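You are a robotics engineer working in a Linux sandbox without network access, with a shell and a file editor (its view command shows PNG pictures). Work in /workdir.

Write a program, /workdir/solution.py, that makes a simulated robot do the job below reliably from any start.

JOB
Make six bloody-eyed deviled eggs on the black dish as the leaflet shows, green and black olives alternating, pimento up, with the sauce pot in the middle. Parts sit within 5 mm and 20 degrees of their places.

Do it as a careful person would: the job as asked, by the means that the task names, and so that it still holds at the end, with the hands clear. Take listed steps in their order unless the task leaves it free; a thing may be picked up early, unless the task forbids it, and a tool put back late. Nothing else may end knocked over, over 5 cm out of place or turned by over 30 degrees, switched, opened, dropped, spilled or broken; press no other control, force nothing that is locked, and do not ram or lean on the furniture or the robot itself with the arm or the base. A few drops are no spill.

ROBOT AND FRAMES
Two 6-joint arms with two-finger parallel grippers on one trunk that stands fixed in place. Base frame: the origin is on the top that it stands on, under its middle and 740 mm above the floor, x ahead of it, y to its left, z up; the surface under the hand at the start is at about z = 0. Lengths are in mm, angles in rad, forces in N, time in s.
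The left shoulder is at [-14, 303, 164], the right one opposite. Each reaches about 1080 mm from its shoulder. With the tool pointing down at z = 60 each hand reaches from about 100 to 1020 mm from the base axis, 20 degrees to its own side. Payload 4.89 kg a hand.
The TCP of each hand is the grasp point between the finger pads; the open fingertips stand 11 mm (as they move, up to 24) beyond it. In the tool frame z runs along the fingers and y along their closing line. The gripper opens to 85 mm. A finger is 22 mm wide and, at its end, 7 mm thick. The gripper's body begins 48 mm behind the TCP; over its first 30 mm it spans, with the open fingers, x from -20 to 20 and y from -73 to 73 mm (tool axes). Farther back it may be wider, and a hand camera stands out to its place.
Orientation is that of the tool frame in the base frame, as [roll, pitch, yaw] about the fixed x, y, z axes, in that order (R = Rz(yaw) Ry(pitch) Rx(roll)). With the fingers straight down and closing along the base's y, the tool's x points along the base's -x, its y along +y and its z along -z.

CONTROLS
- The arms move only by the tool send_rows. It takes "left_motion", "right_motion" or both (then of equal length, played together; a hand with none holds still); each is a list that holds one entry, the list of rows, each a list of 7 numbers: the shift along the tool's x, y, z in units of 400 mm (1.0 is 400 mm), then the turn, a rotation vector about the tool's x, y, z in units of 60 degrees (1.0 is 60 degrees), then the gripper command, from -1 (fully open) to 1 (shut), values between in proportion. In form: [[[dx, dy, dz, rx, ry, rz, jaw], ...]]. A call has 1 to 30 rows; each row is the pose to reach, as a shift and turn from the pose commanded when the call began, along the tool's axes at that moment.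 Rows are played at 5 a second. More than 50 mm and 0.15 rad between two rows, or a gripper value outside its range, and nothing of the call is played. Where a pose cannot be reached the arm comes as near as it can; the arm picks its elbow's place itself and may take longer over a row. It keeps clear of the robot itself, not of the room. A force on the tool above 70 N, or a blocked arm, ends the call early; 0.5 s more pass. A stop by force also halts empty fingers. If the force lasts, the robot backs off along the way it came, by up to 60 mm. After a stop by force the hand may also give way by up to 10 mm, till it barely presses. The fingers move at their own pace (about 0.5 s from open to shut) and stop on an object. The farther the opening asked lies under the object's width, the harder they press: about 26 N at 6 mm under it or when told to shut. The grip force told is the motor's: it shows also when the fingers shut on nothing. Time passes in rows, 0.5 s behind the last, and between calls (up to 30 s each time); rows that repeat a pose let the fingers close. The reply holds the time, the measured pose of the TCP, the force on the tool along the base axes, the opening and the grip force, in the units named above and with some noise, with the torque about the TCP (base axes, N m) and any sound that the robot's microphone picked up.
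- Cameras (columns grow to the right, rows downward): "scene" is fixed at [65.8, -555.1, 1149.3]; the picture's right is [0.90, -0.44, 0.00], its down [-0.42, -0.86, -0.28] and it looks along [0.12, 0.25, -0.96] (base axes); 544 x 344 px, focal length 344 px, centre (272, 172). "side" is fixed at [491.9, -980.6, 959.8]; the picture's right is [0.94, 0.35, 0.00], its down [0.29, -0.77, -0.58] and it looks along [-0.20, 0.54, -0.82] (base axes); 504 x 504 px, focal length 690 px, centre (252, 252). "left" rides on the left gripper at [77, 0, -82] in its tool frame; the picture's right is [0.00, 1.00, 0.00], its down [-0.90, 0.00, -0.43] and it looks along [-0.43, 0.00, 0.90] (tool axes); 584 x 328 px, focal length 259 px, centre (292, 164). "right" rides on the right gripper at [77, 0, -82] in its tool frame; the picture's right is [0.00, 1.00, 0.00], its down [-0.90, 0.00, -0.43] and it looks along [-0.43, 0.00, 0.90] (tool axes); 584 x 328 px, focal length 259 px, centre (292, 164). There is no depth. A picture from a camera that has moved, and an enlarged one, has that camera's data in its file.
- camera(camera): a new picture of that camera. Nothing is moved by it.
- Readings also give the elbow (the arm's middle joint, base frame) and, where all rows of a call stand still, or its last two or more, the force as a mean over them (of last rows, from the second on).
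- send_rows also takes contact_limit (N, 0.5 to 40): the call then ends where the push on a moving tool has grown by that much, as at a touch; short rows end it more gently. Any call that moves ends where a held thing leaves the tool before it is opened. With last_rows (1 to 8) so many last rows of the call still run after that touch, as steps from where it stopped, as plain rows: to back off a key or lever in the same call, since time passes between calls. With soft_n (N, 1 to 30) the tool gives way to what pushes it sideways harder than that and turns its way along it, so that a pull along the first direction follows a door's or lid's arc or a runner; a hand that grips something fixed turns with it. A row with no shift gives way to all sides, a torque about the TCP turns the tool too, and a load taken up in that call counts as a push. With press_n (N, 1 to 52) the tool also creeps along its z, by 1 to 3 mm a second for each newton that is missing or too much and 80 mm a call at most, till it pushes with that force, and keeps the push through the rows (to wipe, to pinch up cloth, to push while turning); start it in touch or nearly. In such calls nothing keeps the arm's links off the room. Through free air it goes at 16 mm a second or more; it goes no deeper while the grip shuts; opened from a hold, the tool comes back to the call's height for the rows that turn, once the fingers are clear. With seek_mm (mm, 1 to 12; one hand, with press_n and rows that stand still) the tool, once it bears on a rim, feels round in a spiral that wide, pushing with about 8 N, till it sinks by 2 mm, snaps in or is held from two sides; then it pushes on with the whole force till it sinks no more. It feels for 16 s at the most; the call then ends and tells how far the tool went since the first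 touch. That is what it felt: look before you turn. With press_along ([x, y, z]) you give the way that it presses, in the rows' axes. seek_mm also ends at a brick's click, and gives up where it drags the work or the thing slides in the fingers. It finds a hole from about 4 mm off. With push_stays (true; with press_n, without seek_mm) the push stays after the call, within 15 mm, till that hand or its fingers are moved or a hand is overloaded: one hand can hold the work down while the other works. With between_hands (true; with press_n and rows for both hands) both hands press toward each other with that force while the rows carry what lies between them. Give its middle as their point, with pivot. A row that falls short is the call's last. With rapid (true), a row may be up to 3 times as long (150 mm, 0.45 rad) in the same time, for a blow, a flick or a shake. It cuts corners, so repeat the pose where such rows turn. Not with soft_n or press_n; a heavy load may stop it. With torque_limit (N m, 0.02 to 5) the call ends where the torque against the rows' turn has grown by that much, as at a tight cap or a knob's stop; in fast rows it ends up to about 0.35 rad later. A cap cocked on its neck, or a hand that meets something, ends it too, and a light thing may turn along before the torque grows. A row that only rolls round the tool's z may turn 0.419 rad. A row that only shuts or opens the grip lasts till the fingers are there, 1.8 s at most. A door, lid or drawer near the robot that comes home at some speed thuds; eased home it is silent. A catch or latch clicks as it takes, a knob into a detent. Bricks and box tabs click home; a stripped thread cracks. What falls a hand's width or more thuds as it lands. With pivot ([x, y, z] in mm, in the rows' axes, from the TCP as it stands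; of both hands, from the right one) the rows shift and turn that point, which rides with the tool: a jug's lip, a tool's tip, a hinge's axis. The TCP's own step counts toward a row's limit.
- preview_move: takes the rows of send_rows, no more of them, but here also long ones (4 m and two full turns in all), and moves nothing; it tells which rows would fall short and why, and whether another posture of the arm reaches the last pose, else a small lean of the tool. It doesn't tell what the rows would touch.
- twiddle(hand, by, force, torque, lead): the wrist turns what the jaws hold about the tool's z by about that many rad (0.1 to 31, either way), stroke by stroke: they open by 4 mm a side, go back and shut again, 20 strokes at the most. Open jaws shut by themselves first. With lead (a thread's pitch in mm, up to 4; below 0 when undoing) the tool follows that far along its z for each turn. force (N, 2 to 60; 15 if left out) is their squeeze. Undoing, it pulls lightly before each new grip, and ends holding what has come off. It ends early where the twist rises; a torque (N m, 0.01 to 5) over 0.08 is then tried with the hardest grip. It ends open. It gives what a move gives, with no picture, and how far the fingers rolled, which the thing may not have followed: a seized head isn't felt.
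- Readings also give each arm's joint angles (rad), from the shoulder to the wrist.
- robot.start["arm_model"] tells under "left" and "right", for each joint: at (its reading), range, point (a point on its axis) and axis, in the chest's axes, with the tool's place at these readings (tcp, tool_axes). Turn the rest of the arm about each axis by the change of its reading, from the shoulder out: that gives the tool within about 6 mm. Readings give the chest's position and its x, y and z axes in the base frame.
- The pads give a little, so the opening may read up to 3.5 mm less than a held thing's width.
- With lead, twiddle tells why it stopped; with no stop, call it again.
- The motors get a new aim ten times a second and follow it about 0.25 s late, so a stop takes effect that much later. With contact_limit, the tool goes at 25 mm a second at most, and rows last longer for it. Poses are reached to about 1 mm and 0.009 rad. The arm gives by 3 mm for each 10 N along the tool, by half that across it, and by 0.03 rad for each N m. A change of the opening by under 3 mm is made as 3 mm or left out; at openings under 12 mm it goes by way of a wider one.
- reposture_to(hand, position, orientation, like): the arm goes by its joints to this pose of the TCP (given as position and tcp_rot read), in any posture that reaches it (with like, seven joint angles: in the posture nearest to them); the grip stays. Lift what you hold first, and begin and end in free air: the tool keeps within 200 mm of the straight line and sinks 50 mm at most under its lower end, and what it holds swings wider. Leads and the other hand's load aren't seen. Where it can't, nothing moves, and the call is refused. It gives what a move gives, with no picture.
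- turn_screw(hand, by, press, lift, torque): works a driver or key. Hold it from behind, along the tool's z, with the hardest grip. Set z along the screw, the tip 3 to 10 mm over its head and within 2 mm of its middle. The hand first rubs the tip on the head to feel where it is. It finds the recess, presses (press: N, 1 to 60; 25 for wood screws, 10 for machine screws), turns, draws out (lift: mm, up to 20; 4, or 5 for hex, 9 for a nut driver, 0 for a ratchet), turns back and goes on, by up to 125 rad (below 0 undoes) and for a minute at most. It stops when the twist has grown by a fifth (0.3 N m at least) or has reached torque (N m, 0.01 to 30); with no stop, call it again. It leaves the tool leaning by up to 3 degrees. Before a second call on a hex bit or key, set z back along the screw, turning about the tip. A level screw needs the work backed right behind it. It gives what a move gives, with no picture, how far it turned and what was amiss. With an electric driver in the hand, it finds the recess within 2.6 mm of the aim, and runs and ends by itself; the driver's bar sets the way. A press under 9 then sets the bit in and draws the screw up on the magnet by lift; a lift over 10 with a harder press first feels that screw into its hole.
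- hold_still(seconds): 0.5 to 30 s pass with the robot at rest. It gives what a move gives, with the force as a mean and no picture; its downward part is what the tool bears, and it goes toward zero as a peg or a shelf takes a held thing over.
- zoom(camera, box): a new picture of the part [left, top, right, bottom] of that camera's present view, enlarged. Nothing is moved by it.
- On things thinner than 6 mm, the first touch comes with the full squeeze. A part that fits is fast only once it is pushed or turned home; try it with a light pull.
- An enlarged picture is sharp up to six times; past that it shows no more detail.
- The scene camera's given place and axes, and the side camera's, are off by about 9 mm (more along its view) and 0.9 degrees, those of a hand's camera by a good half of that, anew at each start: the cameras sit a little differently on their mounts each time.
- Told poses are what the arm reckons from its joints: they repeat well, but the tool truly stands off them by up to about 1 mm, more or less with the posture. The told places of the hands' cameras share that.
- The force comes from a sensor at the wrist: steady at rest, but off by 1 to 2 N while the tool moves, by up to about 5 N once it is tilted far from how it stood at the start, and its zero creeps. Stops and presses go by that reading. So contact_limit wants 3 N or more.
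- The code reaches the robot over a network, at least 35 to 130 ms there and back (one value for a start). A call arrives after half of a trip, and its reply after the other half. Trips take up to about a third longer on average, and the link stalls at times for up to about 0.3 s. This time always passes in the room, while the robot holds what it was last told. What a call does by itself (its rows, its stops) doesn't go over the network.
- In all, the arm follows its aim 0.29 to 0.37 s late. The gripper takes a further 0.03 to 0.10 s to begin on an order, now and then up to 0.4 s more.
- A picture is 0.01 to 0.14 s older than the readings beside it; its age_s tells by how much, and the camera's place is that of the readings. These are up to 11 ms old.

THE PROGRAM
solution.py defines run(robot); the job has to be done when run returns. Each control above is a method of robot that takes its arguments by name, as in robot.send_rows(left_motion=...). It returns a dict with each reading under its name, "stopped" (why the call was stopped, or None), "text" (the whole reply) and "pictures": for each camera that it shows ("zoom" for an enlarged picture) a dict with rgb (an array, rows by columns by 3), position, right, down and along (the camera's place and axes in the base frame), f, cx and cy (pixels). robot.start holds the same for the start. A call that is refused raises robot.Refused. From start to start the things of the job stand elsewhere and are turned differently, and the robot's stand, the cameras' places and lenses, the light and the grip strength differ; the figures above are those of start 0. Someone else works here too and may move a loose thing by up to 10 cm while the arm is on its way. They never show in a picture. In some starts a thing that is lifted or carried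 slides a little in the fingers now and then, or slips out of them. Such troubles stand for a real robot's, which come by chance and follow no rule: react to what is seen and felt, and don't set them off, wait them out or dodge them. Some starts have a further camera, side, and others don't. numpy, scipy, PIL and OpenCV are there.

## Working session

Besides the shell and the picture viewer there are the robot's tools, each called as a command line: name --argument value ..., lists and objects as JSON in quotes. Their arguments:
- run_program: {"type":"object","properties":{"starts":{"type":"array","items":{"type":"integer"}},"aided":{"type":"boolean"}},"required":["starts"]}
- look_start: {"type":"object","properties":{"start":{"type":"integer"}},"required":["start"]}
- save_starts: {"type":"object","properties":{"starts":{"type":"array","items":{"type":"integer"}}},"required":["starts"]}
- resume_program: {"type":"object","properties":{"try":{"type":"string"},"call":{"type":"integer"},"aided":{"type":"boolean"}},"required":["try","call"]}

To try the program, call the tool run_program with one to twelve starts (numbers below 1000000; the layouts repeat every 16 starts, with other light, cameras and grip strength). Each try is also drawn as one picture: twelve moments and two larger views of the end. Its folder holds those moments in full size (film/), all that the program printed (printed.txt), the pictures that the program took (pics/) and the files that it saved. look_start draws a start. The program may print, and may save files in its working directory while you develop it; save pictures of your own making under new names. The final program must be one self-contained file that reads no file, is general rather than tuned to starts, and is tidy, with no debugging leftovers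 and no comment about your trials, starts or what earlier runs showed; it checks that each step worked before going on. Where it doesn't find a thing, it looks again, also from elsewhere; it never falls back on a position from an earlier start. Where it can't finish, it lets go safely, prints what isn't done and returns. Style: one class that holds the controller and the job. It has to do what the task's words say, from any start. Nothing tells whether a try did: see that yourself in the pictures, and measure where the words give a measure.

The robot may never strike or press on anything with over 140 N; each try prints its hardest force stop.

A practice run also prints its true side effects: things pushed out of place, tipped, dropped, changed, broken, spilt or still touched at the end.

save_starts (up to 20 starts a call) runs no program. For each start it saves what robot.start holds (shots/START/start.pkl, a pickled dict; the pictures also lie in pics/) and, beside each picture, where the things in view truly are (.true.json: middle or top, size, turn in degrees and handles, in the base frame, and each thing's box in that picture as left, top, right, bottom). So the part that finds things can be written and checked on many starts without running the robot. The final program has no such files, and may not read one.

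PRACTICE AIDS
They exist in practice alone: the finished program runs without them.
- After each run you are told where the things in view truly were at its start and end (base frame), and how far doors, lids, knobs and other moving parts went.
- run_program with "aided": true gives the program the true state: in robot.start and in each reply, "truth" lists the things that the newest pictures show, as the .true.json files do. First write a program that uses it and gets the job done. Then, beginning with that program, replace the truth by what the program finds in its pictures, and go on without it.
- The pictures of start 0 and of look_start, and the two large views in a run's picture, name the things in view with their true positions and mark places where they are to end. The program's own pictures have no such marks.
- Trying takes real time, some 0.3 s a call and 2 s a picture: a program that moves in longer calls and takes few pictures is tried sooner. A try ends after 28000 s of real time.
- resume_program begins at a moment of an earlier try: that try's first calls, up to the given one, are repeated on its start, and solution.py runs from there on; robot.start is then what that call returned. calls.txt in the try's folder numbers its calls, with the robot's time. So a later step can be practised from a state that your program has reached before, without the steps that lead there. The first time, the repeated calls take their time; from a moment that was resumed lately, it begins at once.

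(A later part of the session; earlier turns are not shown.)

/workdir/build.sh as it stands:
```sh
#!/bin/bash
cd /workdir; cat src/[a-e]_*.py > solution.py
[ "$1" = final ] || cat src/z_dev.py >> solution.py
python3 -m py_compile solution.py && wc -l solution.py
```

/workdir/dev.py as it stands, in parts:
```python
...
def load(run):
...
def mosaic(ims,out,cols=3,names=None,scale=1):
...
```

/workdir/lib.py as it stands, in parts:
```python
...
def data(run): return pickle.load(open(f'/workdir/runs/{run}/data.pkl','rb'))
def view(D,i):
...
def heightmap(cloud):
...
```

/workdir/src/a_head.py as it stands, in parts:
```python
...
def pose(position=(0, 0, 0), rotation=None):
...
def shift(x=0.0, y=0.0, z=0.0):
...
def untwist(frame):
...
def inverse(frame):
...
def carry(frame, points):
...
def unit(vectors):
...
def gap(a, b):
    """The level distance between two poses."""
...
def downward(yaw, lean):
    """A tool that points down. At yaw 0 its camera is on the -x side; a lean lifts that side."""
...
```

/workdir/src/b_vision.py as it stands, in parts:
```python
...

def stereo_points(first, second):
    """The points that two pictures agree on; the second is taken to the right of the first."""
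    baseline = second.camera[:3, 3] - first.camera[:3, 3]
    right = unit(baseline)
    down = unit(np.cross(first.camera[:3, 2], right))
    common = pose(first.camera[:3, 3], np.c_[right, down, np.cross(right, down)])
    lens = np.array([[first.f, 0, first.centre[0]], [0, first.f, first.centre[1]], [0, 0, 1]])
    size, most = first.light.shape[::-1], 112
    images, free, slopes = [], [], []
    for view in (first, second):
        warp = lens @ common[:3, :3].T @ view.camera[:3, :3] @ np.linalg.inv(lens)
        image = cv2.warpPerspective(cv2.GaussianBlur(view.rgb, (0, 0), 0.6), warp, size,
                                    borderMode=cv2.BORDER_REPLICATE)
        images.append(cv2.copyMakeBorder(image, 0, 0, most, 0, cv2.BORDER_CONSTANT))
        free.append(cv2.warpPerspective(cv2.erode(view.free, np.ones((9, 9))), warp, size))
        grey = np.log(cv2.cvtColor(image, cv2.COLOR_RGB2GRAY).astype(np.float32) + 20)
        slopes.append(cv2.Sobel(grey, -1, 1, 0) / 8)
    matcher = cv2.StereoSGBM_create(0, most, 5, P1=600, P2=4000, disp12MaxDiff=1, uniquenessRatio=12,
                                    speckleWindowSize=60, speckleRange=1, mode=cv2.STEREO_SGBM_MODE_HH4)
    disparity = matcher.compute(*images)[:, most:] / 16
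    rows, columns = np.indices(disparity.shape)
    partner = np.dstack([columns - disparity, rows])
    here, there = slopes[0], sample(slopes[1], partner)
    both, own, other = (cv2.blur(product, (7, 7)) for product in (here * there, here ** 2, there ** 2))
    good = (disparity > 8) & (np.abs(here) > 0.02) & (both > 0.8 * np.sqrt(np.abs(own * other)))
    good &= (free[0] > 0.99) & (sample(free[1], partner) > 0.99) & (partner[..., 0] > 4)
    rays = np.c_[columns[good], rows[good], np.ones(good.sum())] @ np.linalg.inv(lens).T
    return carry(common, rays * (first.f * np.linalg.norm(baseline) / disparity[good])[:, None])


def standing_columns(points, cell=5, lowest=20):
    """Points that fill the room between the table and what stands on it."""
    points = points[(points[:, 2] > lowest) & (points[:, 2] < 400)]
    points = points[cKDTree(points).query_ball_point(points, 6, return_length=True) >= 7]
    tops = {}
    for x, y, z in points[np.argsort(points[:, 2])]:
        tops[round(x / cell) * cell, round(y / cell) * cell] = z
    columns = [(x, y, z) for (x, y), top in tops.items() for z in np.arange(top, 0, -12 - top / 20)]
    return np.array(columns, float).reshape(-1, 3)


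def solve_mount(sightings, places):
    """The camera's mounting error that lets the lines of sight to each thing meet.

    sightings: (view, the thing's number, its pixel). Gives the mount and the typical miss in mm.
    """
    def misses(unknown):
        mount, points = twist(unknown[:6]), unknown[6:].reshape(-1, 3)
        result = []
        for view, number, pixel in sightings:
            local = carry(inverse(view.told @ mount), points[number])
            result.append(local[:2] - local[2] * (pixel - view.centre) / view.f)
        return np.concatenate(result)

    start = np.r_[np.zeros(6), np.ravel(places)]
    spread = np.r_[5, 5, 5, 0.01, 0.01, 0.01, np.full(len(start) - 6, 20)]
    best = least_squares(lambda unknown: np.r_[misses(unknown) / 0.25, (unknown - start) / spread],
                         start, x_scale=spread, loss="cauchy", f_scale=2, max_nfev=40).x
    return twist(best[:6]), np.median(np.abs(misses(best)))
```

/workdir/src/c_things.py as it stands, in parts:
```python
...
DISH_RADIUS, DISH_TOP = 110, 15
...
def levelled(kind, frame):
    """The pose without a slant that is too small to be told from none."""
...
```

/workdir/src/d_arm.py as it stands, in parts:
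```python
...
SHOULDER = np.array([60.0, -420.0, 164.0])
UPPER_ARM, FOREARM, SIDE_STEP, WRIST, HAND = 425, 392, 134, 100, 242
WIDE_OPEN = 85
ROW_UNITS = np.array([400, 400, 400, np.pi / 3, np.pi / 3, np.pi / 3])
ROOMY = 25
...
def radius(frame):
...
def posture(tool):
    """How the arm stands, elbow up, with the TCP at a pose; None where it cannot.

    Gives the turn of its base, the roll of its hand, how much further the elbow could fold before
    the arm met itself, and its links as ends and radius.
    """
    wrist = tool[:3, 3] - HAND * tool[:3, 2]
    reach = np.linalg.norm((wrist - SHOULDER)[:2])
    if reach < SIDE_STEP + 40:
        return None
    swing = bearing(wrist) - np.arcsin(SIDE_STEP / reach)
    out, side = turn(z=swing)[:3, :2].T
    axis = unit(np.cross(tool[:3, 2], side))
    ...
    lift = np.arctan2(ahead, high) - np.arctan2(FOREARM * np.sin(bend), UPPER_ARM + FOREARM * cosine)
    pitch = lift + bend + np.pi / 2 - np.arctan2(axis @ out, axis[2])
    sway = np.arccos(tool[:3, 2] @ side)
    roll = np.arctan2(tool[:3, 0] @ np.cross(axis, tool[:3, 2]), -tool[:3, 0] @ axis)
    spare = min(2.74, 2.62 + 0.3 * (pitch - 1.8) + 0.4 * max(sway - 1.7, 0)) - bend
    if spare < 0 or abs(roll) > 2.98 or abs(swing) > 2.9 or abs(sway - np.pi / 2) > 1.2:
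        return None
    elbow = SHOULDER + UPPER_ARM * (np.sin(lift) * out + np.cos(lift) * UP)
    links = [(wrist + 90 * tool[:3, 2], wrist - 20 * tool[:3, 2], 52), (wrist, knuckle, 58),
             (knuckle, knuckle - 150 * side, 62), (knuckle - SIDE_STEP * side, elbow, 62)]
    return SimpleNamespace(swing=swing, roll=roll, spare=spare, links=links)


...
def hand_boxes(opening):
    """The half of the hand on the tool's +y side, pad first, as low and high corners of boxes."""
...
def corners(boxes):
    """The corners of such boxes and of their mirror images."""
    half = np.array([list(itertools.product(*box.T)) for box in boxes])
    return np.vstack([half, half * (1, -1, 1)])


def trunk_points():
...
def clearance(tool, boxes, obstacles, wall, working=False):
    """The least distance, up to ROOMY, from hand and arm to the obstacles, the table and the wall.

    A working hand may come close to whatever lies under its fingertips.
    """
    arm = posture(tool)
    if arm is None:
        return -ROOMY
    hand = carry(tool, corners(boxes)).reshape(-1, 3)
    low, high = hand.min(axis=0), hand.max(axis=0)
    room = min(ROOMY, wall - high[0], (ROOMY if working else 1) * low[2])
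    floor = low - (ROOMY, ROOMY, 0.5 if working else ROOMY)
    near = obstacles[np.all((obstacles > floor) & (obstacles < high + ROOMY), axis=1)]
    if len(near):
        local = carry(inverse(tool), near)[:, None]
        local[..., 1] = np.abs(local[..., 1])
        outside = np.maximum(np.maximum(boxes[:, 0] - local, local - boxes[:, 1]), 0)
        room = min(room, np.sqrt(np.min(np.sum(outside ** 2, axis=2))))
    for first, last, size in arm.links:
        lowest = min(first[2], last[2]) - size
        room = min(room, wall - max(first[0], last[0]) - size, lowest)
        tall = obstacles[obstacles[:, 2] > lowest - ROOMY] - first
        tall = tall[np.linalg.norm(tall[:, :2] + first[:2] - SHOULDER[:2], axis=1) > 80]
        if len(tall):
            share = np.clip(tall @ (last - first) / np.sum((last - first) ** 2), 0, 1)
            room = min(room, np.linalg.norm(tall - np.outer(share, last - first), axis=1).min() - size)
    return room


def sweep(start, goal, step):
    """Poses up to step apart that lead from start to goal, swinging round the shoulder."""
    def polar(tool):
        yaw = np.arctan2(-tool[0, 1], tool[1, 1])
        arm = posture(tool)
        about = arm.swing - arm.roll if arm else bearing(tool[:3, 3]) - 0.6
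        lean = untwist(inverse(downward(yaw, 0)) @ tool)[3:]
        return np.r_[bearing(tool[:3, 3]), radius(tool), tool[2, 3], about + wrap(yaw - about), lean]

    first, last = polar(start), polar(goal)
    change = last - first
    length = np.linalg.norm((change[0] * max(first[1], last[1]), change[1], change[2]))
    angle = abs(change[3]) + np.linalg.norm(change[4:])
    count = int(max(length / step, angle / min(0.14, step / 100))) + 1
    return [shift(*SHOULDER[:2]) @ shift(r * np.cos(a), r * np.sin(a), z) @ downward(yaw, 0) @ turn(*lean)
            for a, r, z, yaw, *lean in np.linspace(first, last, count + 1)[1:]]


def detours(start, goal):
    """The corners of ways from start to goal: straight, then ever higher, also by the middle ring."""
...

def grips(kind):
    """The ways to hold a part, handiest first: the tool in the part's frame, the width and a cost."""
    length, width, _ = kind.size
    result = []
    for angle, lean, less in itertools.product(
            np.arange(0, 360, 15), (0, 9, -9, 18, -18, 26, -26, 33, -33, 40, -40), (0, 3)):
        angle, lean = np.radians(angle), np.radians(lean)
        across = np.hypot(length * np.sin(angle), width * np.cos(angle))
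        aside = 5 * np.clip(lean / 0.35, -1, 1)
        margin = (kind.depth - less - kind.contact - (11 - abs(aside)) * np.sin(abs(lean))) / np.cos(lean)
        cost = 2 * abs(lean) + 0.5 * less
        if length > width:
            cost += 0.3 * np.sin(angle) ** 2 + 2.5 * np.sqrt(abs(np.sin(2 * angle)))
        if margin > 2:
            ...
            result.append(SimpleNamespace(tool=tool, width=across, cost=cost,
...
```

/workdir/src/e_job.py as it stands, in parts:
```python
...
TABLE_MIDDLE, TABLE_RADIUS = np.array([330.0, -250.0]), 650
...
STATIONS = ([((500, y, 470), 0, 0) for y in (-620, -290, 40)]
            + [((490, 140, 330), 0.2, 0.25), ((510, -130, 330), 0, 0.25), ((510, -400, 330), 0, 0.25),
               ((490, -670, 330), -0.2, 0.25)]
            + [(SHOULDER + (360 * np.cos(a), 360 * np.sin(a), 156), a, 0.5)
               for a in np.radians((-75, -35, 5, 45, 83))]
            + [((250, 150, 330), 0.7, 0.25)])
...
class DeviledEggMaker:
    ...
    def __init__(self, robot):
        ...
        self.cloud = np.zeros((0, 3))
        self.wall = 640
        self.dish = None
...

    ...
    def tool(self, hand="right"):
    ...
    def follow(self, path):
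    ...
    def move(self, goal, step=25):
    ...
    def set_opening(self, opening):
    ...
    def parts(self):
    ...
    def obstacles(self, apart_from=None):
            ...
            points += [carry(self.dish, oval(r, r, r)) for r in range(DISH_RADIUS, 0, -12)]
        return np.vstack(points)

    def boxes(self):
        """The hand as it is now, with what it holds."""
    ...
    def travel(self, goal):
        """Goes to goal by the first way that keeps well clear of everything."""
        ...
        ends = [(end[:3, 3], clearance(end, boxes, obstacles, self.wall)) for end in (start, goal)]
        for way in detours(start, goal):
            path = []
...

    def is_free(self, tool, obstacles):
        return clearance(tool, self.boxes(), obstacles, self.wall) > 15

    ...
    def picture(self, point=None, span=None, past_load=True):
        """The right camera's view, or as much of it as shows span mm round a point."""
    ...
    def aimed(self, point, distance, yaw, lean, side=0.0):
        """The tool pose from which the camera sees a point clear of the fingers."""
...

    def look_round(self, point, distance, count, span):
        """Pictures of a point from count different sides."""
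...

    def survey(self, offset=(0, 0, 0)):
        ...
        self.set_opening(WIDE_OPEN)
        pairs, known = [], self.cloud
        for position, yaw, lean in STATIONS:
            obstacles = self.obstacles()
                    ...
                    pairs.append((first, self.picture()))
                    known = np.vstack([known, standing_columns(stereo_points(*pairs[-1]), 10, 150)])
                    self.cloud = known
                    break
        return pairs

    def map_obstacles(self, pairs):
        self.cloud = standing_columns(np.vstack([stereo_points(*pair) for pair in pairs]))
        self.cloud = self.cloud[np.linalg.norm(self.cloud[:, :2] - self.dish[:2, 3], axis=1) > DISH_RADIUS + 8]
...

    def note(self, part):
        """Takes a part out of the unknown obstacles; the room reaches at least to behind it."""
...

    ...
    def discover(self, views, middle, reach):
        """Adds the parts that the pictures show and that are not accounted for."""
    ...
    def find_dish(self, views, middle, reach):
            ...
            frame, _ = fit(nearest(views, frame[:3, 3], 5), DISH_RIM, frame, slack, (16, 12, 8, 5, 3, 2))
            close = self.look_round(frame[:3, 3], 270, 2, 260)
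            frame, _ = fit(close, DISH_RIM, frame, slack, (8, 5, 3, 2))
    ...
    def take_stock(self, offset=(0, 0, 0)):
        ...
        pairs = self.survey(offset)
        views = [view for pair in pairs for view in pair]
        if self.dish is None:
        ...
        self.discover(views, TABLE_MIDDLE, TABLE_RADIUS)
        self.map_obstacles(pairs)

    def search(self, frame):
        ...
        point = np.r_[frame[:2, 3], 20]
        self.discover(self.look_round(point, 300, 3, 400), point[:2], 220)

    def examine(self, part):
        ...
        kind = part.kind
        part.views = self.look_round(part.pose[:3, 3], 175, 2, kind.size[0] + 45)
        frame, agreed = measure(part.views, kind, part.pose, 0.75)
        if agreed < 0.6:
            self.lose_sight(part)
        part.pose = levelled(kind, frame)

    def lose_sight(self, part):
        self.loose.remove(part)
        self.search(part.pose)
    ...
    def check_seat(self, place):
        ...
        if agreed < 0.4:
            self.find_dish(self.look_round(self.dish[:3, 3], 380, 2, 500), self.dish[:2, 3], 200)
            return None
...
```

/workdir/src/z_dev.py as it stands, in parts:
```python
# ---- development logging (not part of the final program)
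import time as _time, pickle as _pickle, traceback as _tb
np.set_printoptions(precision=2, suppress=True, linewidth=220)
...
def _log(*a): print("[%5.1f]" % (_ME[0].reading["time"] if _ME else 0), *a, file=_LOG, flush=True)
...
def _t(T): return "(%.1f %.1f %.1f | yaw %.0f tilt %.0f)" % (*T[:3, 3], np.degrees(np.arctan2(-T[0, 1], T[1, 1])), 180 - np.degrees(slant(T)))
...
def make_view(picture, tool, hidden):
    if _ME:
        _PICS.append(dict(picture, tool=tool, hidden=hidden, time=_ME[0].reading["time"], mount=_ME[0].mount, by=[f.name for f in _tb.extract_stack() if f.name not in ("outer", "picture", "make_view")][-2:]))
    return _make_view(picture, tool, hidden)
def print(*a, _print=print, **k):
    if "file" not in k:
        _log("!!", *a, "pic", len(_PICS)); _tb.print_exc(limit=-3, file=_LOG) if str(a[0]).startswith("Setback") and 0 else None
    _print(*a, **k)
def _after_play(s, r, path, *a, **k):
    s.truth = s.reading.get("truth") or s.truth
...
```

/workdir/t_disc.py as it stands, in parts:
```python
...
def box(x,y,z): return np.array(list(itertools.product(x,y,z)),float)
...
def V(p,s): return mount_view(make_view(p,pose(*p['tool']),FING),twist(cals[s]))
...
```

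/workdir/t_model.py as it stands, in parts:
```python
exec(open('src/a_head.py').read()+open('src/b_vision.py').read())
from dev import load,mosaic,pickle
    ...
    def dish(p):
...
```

View /workdir/view/a.png

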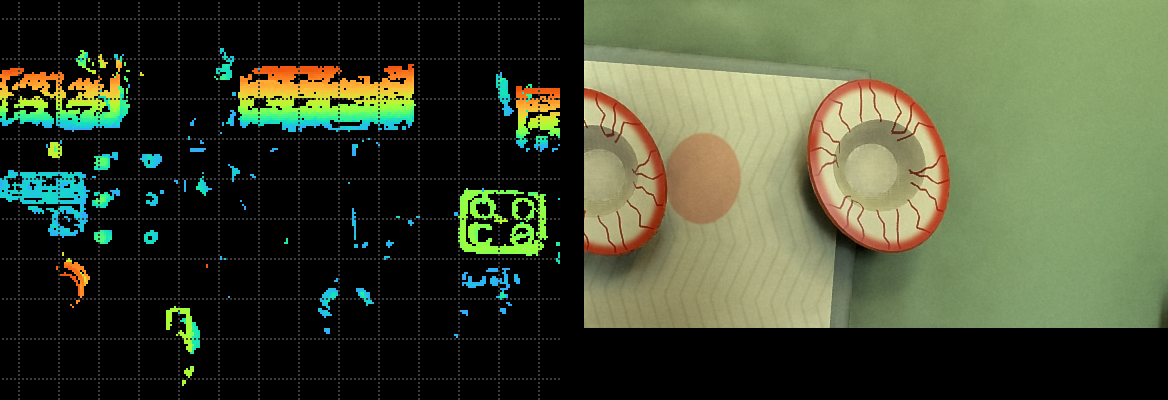

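```bash
cd /workdir && python3 - <<'E'
s=open('src/b_vision.py').read()
a=s.index('def standing_columns'); b=s.index('def solve_mount')
s=s[:a]+'''def standing_points(pair):
    """The points of a stereo pair that surely lie above the table and the flat things on it."""
    points = stereo_points(*pair)
    blur = np.sum((points - pair[0].camera[:3, 3]) ** 2, axis=1) / (pair[0].f * 50)
    points = points[(points[:, 2] > 11 + 0.6 * blur) & (points[:, 2] < 400)]
    return points[cKDTree(points).query_ball_point(points, 6, return_length=True) >= 4]


def columns(clouds):
    """Points that fill the room under what two of the clouds, or a wide patch of one, show."""
    trees = [cKDTree(cloud) for cloud in clouds]
    kept = [np.zeros((0, 3))]
    for cloud in filter(len, clouds):
        witnesses = sum(np.isfinite(tree.query(cloud, distance_upper_bound=5)[0]) for tree in trees)
        cells = tuple(((cloud - cloud.min(axis=0)) // 12).astype(int).T)
        filled = np.zeros(np.max(cells, axis=1) + 1, bool)
        filled[cells] = True
        patches = ndimage.label(filled, np.ones((3, 3, 3)))[0]
        wide = np.bincount(patches.ravel())[patches[cells]] > 40
        kept.append(cloud[(witnesses > 1) | wide & (cloud[:, 2] > 45)])
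    tops = {}
    for x, y, z in sorted(np.vstack(kept).tolist(), key=lambda point: point[2]):
        cell = 5 if z < 60 else 10
        tops[round(x / cell) * cell, round(y / cell) * cell] = z
    return np.reshape([(x, y, z) for (x, y), top in tops.items()
                       for z in np.arange(top, 0, -12 - top / 20)], (-1, 3))


'''+s[b:]
open('src/b_vision.py','w').write(s)
s=open('src/d_arm.py').read()
a=s.index('    floor = low - (ROOMY'); b=s.index('def sweep')
s=s[:a]+'''    near = obstacles.data[obstacles.query_ball_point((low + high) / 2, np.linalg.norm(high - low) / 2 + ROOMY)]
    floor = low - (ROOMY, ROOMY, 0.5 if working else ROOMY)
    near = near[np.all((near > floor) & (near < high + ROOMY), axis=1)]
    if len(near):
        local = carry(inverse(tool), near)[:, None]
        local[..., 1] = np.abs(local[..., 1])
        outside = np.maximum(np.maximum(boxes[:, 0] - local, local - boxes[:, 1]), 0)
        room = min(room, np.sqrt(np.min(np.sum(outside ** 2, axis=2))))
    spine = np.vstack([np.linspace(first, last, 8) for first, last in arm.links])
    apart = obstacles.query(spine, distance_upper_bound=LINK_RADIUS + ROOMY)[0].min()
    return min(room, min(apart, wall - spine[:, 0].max(), spine[:, 2].min()) - LINK_RADIUS)


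'''+s[b:]
s=s.replace('''    links = [(wrist + 90 * tool[:3, 2], wrist - 20 * tool[:3, 2], 52), (wrist, knuckle, 58),
             (knuckle, knuckle - 150 * side, 62), (knuckle - SIDE_STEP * side, elbow, 62)]
''','''    links = [(wrist + 70 * tool[:3, 2], wrist - 10 * tool[:3, 2]), (wrist, knuckle),
             (knuckle, knuckle - 145 * side), (knuckle - SIDE_STEP * side, elbow)]
''').replace("and its links as ends and radius.","and the ends of its links.")
s=s.replace("UPPER_ARM, FOREARM, SIDE_STEP, WRIST, HAND = 425, 392, 134, 100, 242\n","UPPER_ARM, FOREARM, SIDE_STEP, WRIST, HAND = 425, 392, 134, 100, 242\nLINK_RADIUS = 55\n")
s=s.replace('''    half = np.array([list(itertools.product(*box.T)) for box in boxes])
''','''    half = np.where(np.indices((2, 2, 2)).reshape(3, 8).T, boxes[:, 1:], boxes[:, :1])
''')
s=s.replace("def grips(kind):","def grips(kind):")
open('src/d_arm.py','w').write(s)
s=open('src/e_job.py').read()
s=s.replace("        return np.vstack(points)\n","        return cKDTree(np.vstack(points))\n")
s=s.replace('''        pairs, known = [], self.cloud
''','''        pairs = []
''').replace('''                    known = np.vstack([known, standing_columns(stereo_points(*pairs[-1]), 10, 150)])
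                    self.cloud = known
''','''                    self.cloud = np.vstack([self.cloud, columns([standing_points(pairs[-1])])])
''').replace("standing_columns(np.vstack([stereo_points(*pair) for pair in pairs]))","columns([standing_points(pair) for pair in pairs])")
s=s.replace("self.wall = 640","self.wall = 650")
open('src/e_job.py','w').write(s)
E
python3 - <<'E'
from lib import *
from dev import load
import t_disc
ims=[]
D=data('010_start0'); vs=[view(D,i) for i in range(len(D['pics'])) if D['pics'][i]['by'][-1]=='survey']; print(len(vs),[v.tool[:3,3] for v in vs[::2]])
t=time.time(); C=columns([standing_points(p) for p in zip(vs[::2],vs[1::2])]); print(len(C),time.time()-t); ims.append(heightmap(C))
for s in (1,2,4,6,7):
    d=load('007_start%d'%s)['pics']; pairs=[(t_disc.V(d['s%da'%k],s),t_disc.V(d['s%db'%k],s))[::1 if k<5 else -1] for k in range(10)]
    c=columns([standing_points(p) for p in pairs]); print(len(c)); ims.append(heightmap(c))
mosaic(ims,'view/a.png',3)
tree=cKDTree(np.vstack([C,trunk_points()])); T=D['pics'][30]['tool']; t=time.time()
for i in range(100): c=clearance(T,hand_boxes(85),tree,650)
print(c,(time.time()-t)*10,'ms')
E
```

```text
20 [array([ 500.2, -644.9,  469.5]), array([ 499. , -314.7,  470.3]), array([500.4,  15.6, 470.6]), array([ 485.3, -694.2,  330.3]), array([ 129.3, -773.1,  318.8]), array([ 339.8, -647. ,  320.3]), array([ 420.6, -413.4,  320. ]), array([ 331.9, -183.4,  320.4]), array([128.6, -65.9, 320. ]), array([267.3, 130.7, 329.7])]
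18956 2.2004966735839844
12195
13864
12426
12672
11379
25 0.4083132743835449 ms
```

View /workdir/view/a.png

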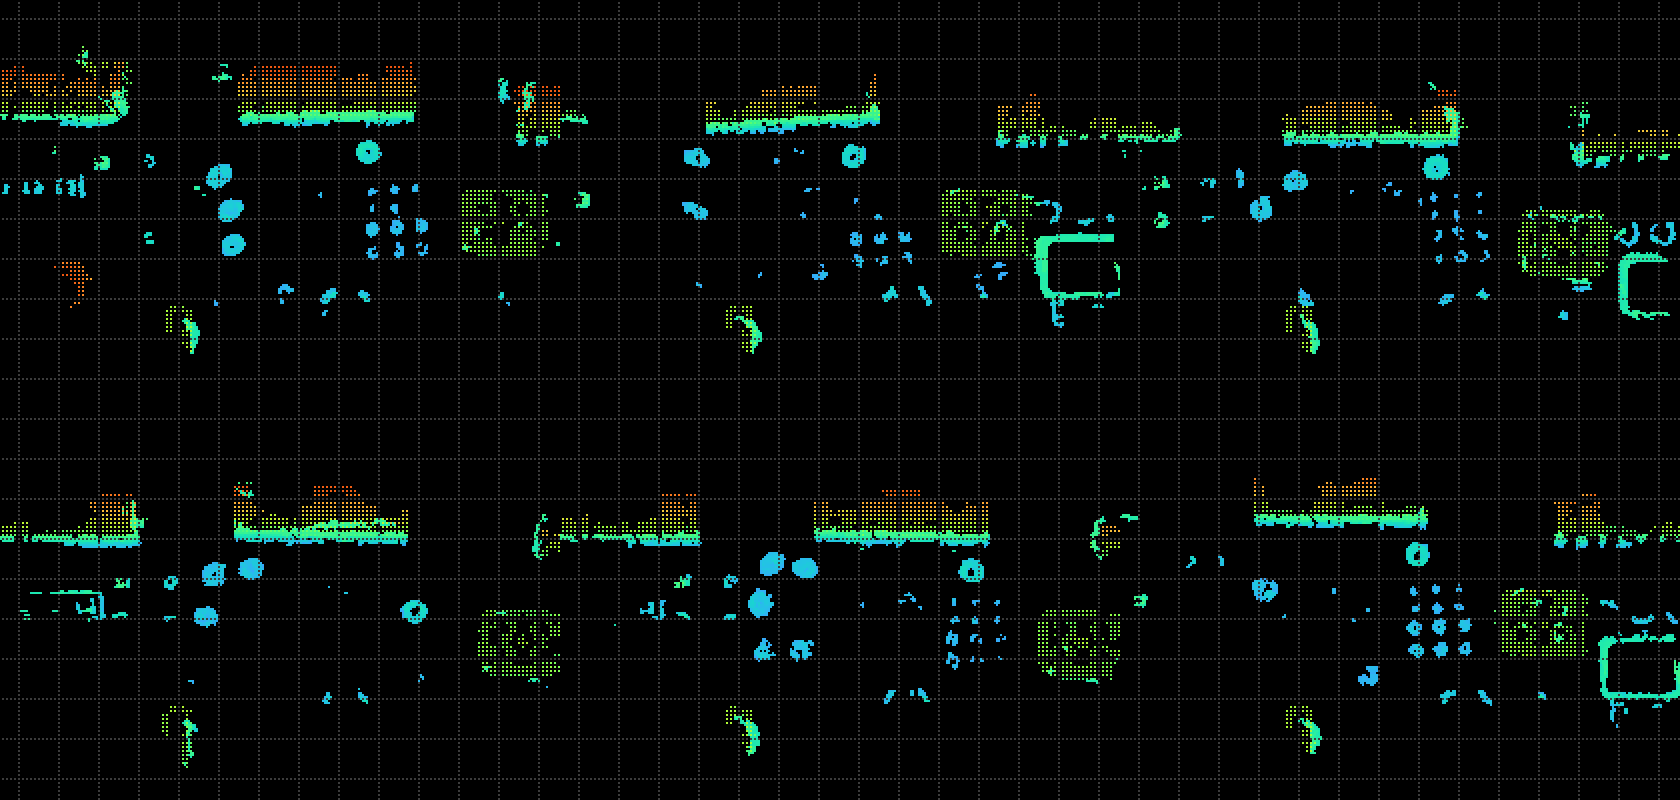

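```bash
cd /workdir && python3 - <<'E'
s=open('src/b_vision.py').read()
s=s.replace("distance_upper_bound=5)","distance_upper_bound=8)")
s=s.replace('''    blur = np.sum((points - pair[0].camera[:3, 3]) ** 2, axis=1) / (pair[0].f * 50)
    points = points[(points[:, 2] > 11 + 0.6 * blur) & (points[:, 2] < 400)]
''','''    first, second = (view.camera[:3, 3] for view in pair)
    blur = np.sum((points - first) ** 2, axis=1) / (pair[0].f * np.linalg.norm(second - first))
    points = points[(points[:, 2] > 13 + 0.5 * blur) & (points[:, 2] < 400)]
''')
open('src/b_vision.py','w').write(s)
s=open('src/e_job.py').read()
s=s.replace('''[((490, 140, 330), 0.2, 0.25), ((510, -130, 330), 0, 0.25), ((510, -400, 330), 0, 0.25),
               ((490, -670, 330), -0.2, 0.25)]''','''[((490, y, 340), 0, 0.25) for y in (140, -130, -400, -670)]''')
a=s.index('        for way in detours(start, goal):'); b=s.index('    def is_free')
s=s[:a]+'''
        def lack(row):
            wanted = min(18, *(room - 2 + 0.1 * np.linalg.norm(row[:3, 3] - end) for end, room in ends))
            return wanted - clearance(row, boxes, obstacles, self.wall)

        best = (np.inf, None)
        for way in detours(start, goal):
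            path = [goal]
            for here, there in zip(way, way[1:]):
                if not np.allclose(here, there):
                    path[-1:] = sweep(here, there, 30 if self.held else 40) + [there, goal]
            best = min(best, (max(map(lack, path)), path[:-2] or path), key=lambda entry: entry[0])
            if best[0] <= 0:
                break
        if best[0] > 10:
            raise RuntimeError("there is no clear way")
        self.follow(best[1])

'''+s[b:]
a=s.index('    def look_round'); b=s.index('    def note(')
s=s[:a]+'''    def stereo_pair(self, tool, baseline, obstacles):
        """Two pictures from either side of a pose; None if there is no room for that."""
        left, right = tool @ shift(y=-baseline / 2), tool @ shift(y=baseline / 2)
        if not (self.is_free(left, obstacles) and self.is_free(right, obstacles)):
            return None
        backwards = gap(self.tool(), right) < gap(self.tool(), left)
        self.travel(right if backwards else left)
        first = self.picture()
        self.move(left if backwards else right)
        return (self.picture(), first) if backwards else (first, self.picture())

    def look_round(self, point, distance):
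        """Stereo pairs of a point from two different sides."""
        obstacles, pairs = self.obstacles(), []
        poses = [self.aimed(point, distance * further, yaw, lean, side) for further, yaw, lean, side
                 in itertools.product((1, 1.3, 1.7), (0, -0.6, 0.6, -1.3, 1.3), (0, 0.2, 0.45, 0.7),
                                      (0, -0.3, 0.3))]

        def ray(tool):
            return (tool @ self.camera)[:3, 3] - point

        while poses and len(pairs) < 2:
            now = self.tool()
            poses.sort(key=lambda tool: 3 * np.linalg.norm(ray(tool)) + 0.2 * gap(now, tool)
                       + 100 * np.linalg.norm(untwist(inverse(now) @ tool)[3:]))
            pair = None
            while poses and not pair:
                taken = poses.pop(0)
                pair = self.stereo_pair(taken, 0.17 * distance, obstacles)
            if pair:
                pairs.append(pair)
                poses = [tool for tool in poses if unit(ray(tool)) @ unit(ray(taken)) < 0.92]
        if not pairs:
            raise RuntimeError("there is no room to look")
        return pairs

    def survey(self, offset):
        """Takes a stereo pair at each station, keeping clear of what the earlier ones showed."""
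        self.set_opening(WIDE_OPEN)
        pairs = []
        for position, yaw, lean in STATIONS:
            obstacles = self.obstacles()
            for rise in (0, 80, 160):
                tool = shift(z=rise) @ pose(np.add(position, offset)) @ downward(yaw, lean)
                pair = self.stereo_pair(tool, 50, obstacles)
                if pair:
                    pairs.append(pair)
                    self.cloud = np.vstack([self.cloud, columns([standing_points(pair)])])
                    break
        return pairs

    def map_obstacles(self, pairs, middle, reach):
        """Adds what the pairs show near middle, apart from dish and parts, to the obstacles."""
        new = columns([standing_points(pair) for pair in pairs])
        cloud = np.vstack([self.cloud, new[np.linalg.norm(new[:, :2] - middle, axis=1) < reach]])
        self.cloud = cloud[np.linalg.norm(cloud[:, :2] - self.dish[:2, 3], axis=1) > DISH_RADIUS + 6]
        for part in self.parts():
            self.note(part)

'''+s[b:]
s=s.replace("close = self.look_round(frame[:3, 3], 270, 2, 260)","close = singly(self.look_round(frame[:3, 3], 270))")
s=s.replace("views = [view for pair in pairs for view in pair]","views = singly(pairs)")
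s=s.replace("        self.map_obstacles(pairs)\n","        self.cloud = self.cloud[:0]\n        self.map_obstacles(pairs, TABLE_MIDDLE, TABLE_RADIUS + 150)\n")
s=s.replace("self.discover(self.look_round(point, 300, 3, 400), point[:2], 220)","self.discover(singly(self.look_round(point, 300)), point[:2], 220)")
s=s.replace('''        part.views = self.look_round(part.pose[:3, 3], 175, 2, kind.size[0] + 45)
''','''        pairs = self.look_round(part.pose[:3, 3], 170)
        part.views = singly(pairs)
''').replace('''            self.lose_sight(part)
        part.pose = levelled(kind, frame)

''','''            self.lose_sight(part)
        part.pose = levelled(kind, frame)
        self.map_obstacles(pairs, frame[:2, 3], 100)

''')
s=s.replace("self.look_round(self.dish[:3, 3], 380, 2, 500)","singly(self.look_round(self.dish[:3, 3], 380))")
open('src/e_job.py','w').write(s)
s=open('src/b_vision.py').read()
s=s.replace('''def stereo_points(''','''def singly(pairs):
    return [view for pair in pairs for view in pair]


def stereo_points(''')
open('src/b_vision.py','w').write(s)
s=open('src/z_dev.py').read()
s=s.replace('if f.name not in ("outer", "picture", "make_view")','if f.name not in ("outer", "picture", "make_view", "stereo_pair", "look_round")')
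s=s.replace('''    _print(*a, **k)
''','''    if "file" in k or not str(a[0]).startswith("Not done"): _print(*a, **k)
''').replace('''        _log("!!", *a, "pic", len(_PICS)); _tb.print_exc(limit=-3, file=_LOG) if str(a[0]).startswith("Setback") and 0 else None''','''        _log("!!", *a, "pic", len(_PICS), [f.name for f in _tb.extract_tb(_sys.exc_info()[2]) if f.name != "outer"], _t(_ME[0].tool()) if _sys.exc_info()[2] else "")''').replace("import time as _time,","import sys as _sys, time as _time,")
open('src/z_dev.py','w').write(s)
E
./build.sh
```

```text
1289 solution.py
```

run_program --starts '[0]' --aided true

```text
start 0: the program crashed; ended at 149 s after 93 calls; force stops 0; side effects: de egg2 is still touched; picture: runs/011_start0/film.png
truly, at the start (base frame, mm): deviled egg dish middle [373.0, -308.0, 8.0], turned -91.0 degrees; yolk ball middle [215.0, -488.0, 15.0], turned -86.0 degrees; green olive middle [321.0, -487.0, 11.0], turned -86.0 degrees; dyed egg half middle [100.0, -88.0, 10.0], turned 77.0 degrees; yolk ball middle [219.0, -550.0, 15.0], turned -86.0 degrees; black olive middle [325.0, -543.0, 11.0], turned -86.0 degrees; dyed egg half middle [232.0, -134.0, 19.0], turned 114.0 degrees; yolk ball middle [223.0, -612.0, 15.0], turned -86.0 degrees; green olive middle [375.0, -596.0, 11.0], turned -86.0 degrees; dyed egg half middle [319.0, -127.0, 19.0], turned 124.0 degrees; yolk ball middle [273.0, -484.0, 15.0], turned -86.0 degrees; black olive middle [329.0, -599.0, 11.0], turned -86.0 degrees; dyed egg half middle [528.0, -71.0, 10.0], turned -88.0 degrees; yolk ball middle [277.0, -546.0, 15.0], turned -86.0 degrees; green olive middle [371.0, -540.0, 11.0], turned -86.0 degrees; dyed egg half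 middle [406.0, -99.0, 19.0], turned 134.0 degrees
truly, at the end (base frame, mm): deviled egg dish middle [373.0, -308.0, 8.0], turned -91.0 degrees; yolk ball middle [215.0, -488.0, 15.0], turned -86.0 degrees; green olive middle [321.0, -487.0, 11.0], turned -86.0 degrees; dyed egg half middle [100.0, -88.0, 10.0], turned 77.0 degrees; yolk ball middle [219.0, -550.0, 15.0], turned -86.0 degrees; black olive middle [325.0, -543.0, 11.0], turned -86.0 degrees; dyed egg half middle [233.0, -134.0, 19.0], turned 114.0 degrees; yolk ball middle [223.0, -612.0, 15.0], turned -86.0 degrees; green olive middle [375.0, -596.0, 11.0], turned -86.0 degrees; dyed egg half middle [319.0, -127.0, 19.0], turned 124.0 degrees; yolk ball middle [273.0, -484.0, 15.0], turned -86.0 degrees; black olive middle [329.0, -599.0, 11.0], turned -86.0 degrees; dyed egg half middle [528.0, -71.0, 10.0], turned -88.0 degrees; yolk ball middle [277.0, -546.0, 15.0], turned -86.0 degrees; green olive middle [371.0, -540.0, 11.0], turned -86.0 degrees; dyed egg half middle [406.0, -99.0, 19.0], turned 134.0 degrees
Traceback (most recent call last):
  File "solution.py", line 1285, in run
    try: job.make()
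         ~~~~~~~~^^
  File "solution.py", line 1208, in make
    self.fill(place)
    ~~~~~~~~~^^^^^^^
  File "solution.py", line 1170, in fill
    self.pick(part, grip)
    ~~~~~~~~~^^^^^^^^^^^^
  File "solution.py", line 1240, in outer
    r = inner(self, *a, **k)
  File "solution.py", line 1064, in pick
    self.loose.remove(part)
    ~~~~~~~~~~~~~~~~~^^^^^^
ValueError: The truth value of an array with more than one element is ambiguous. Use a.any() or a.all()
```

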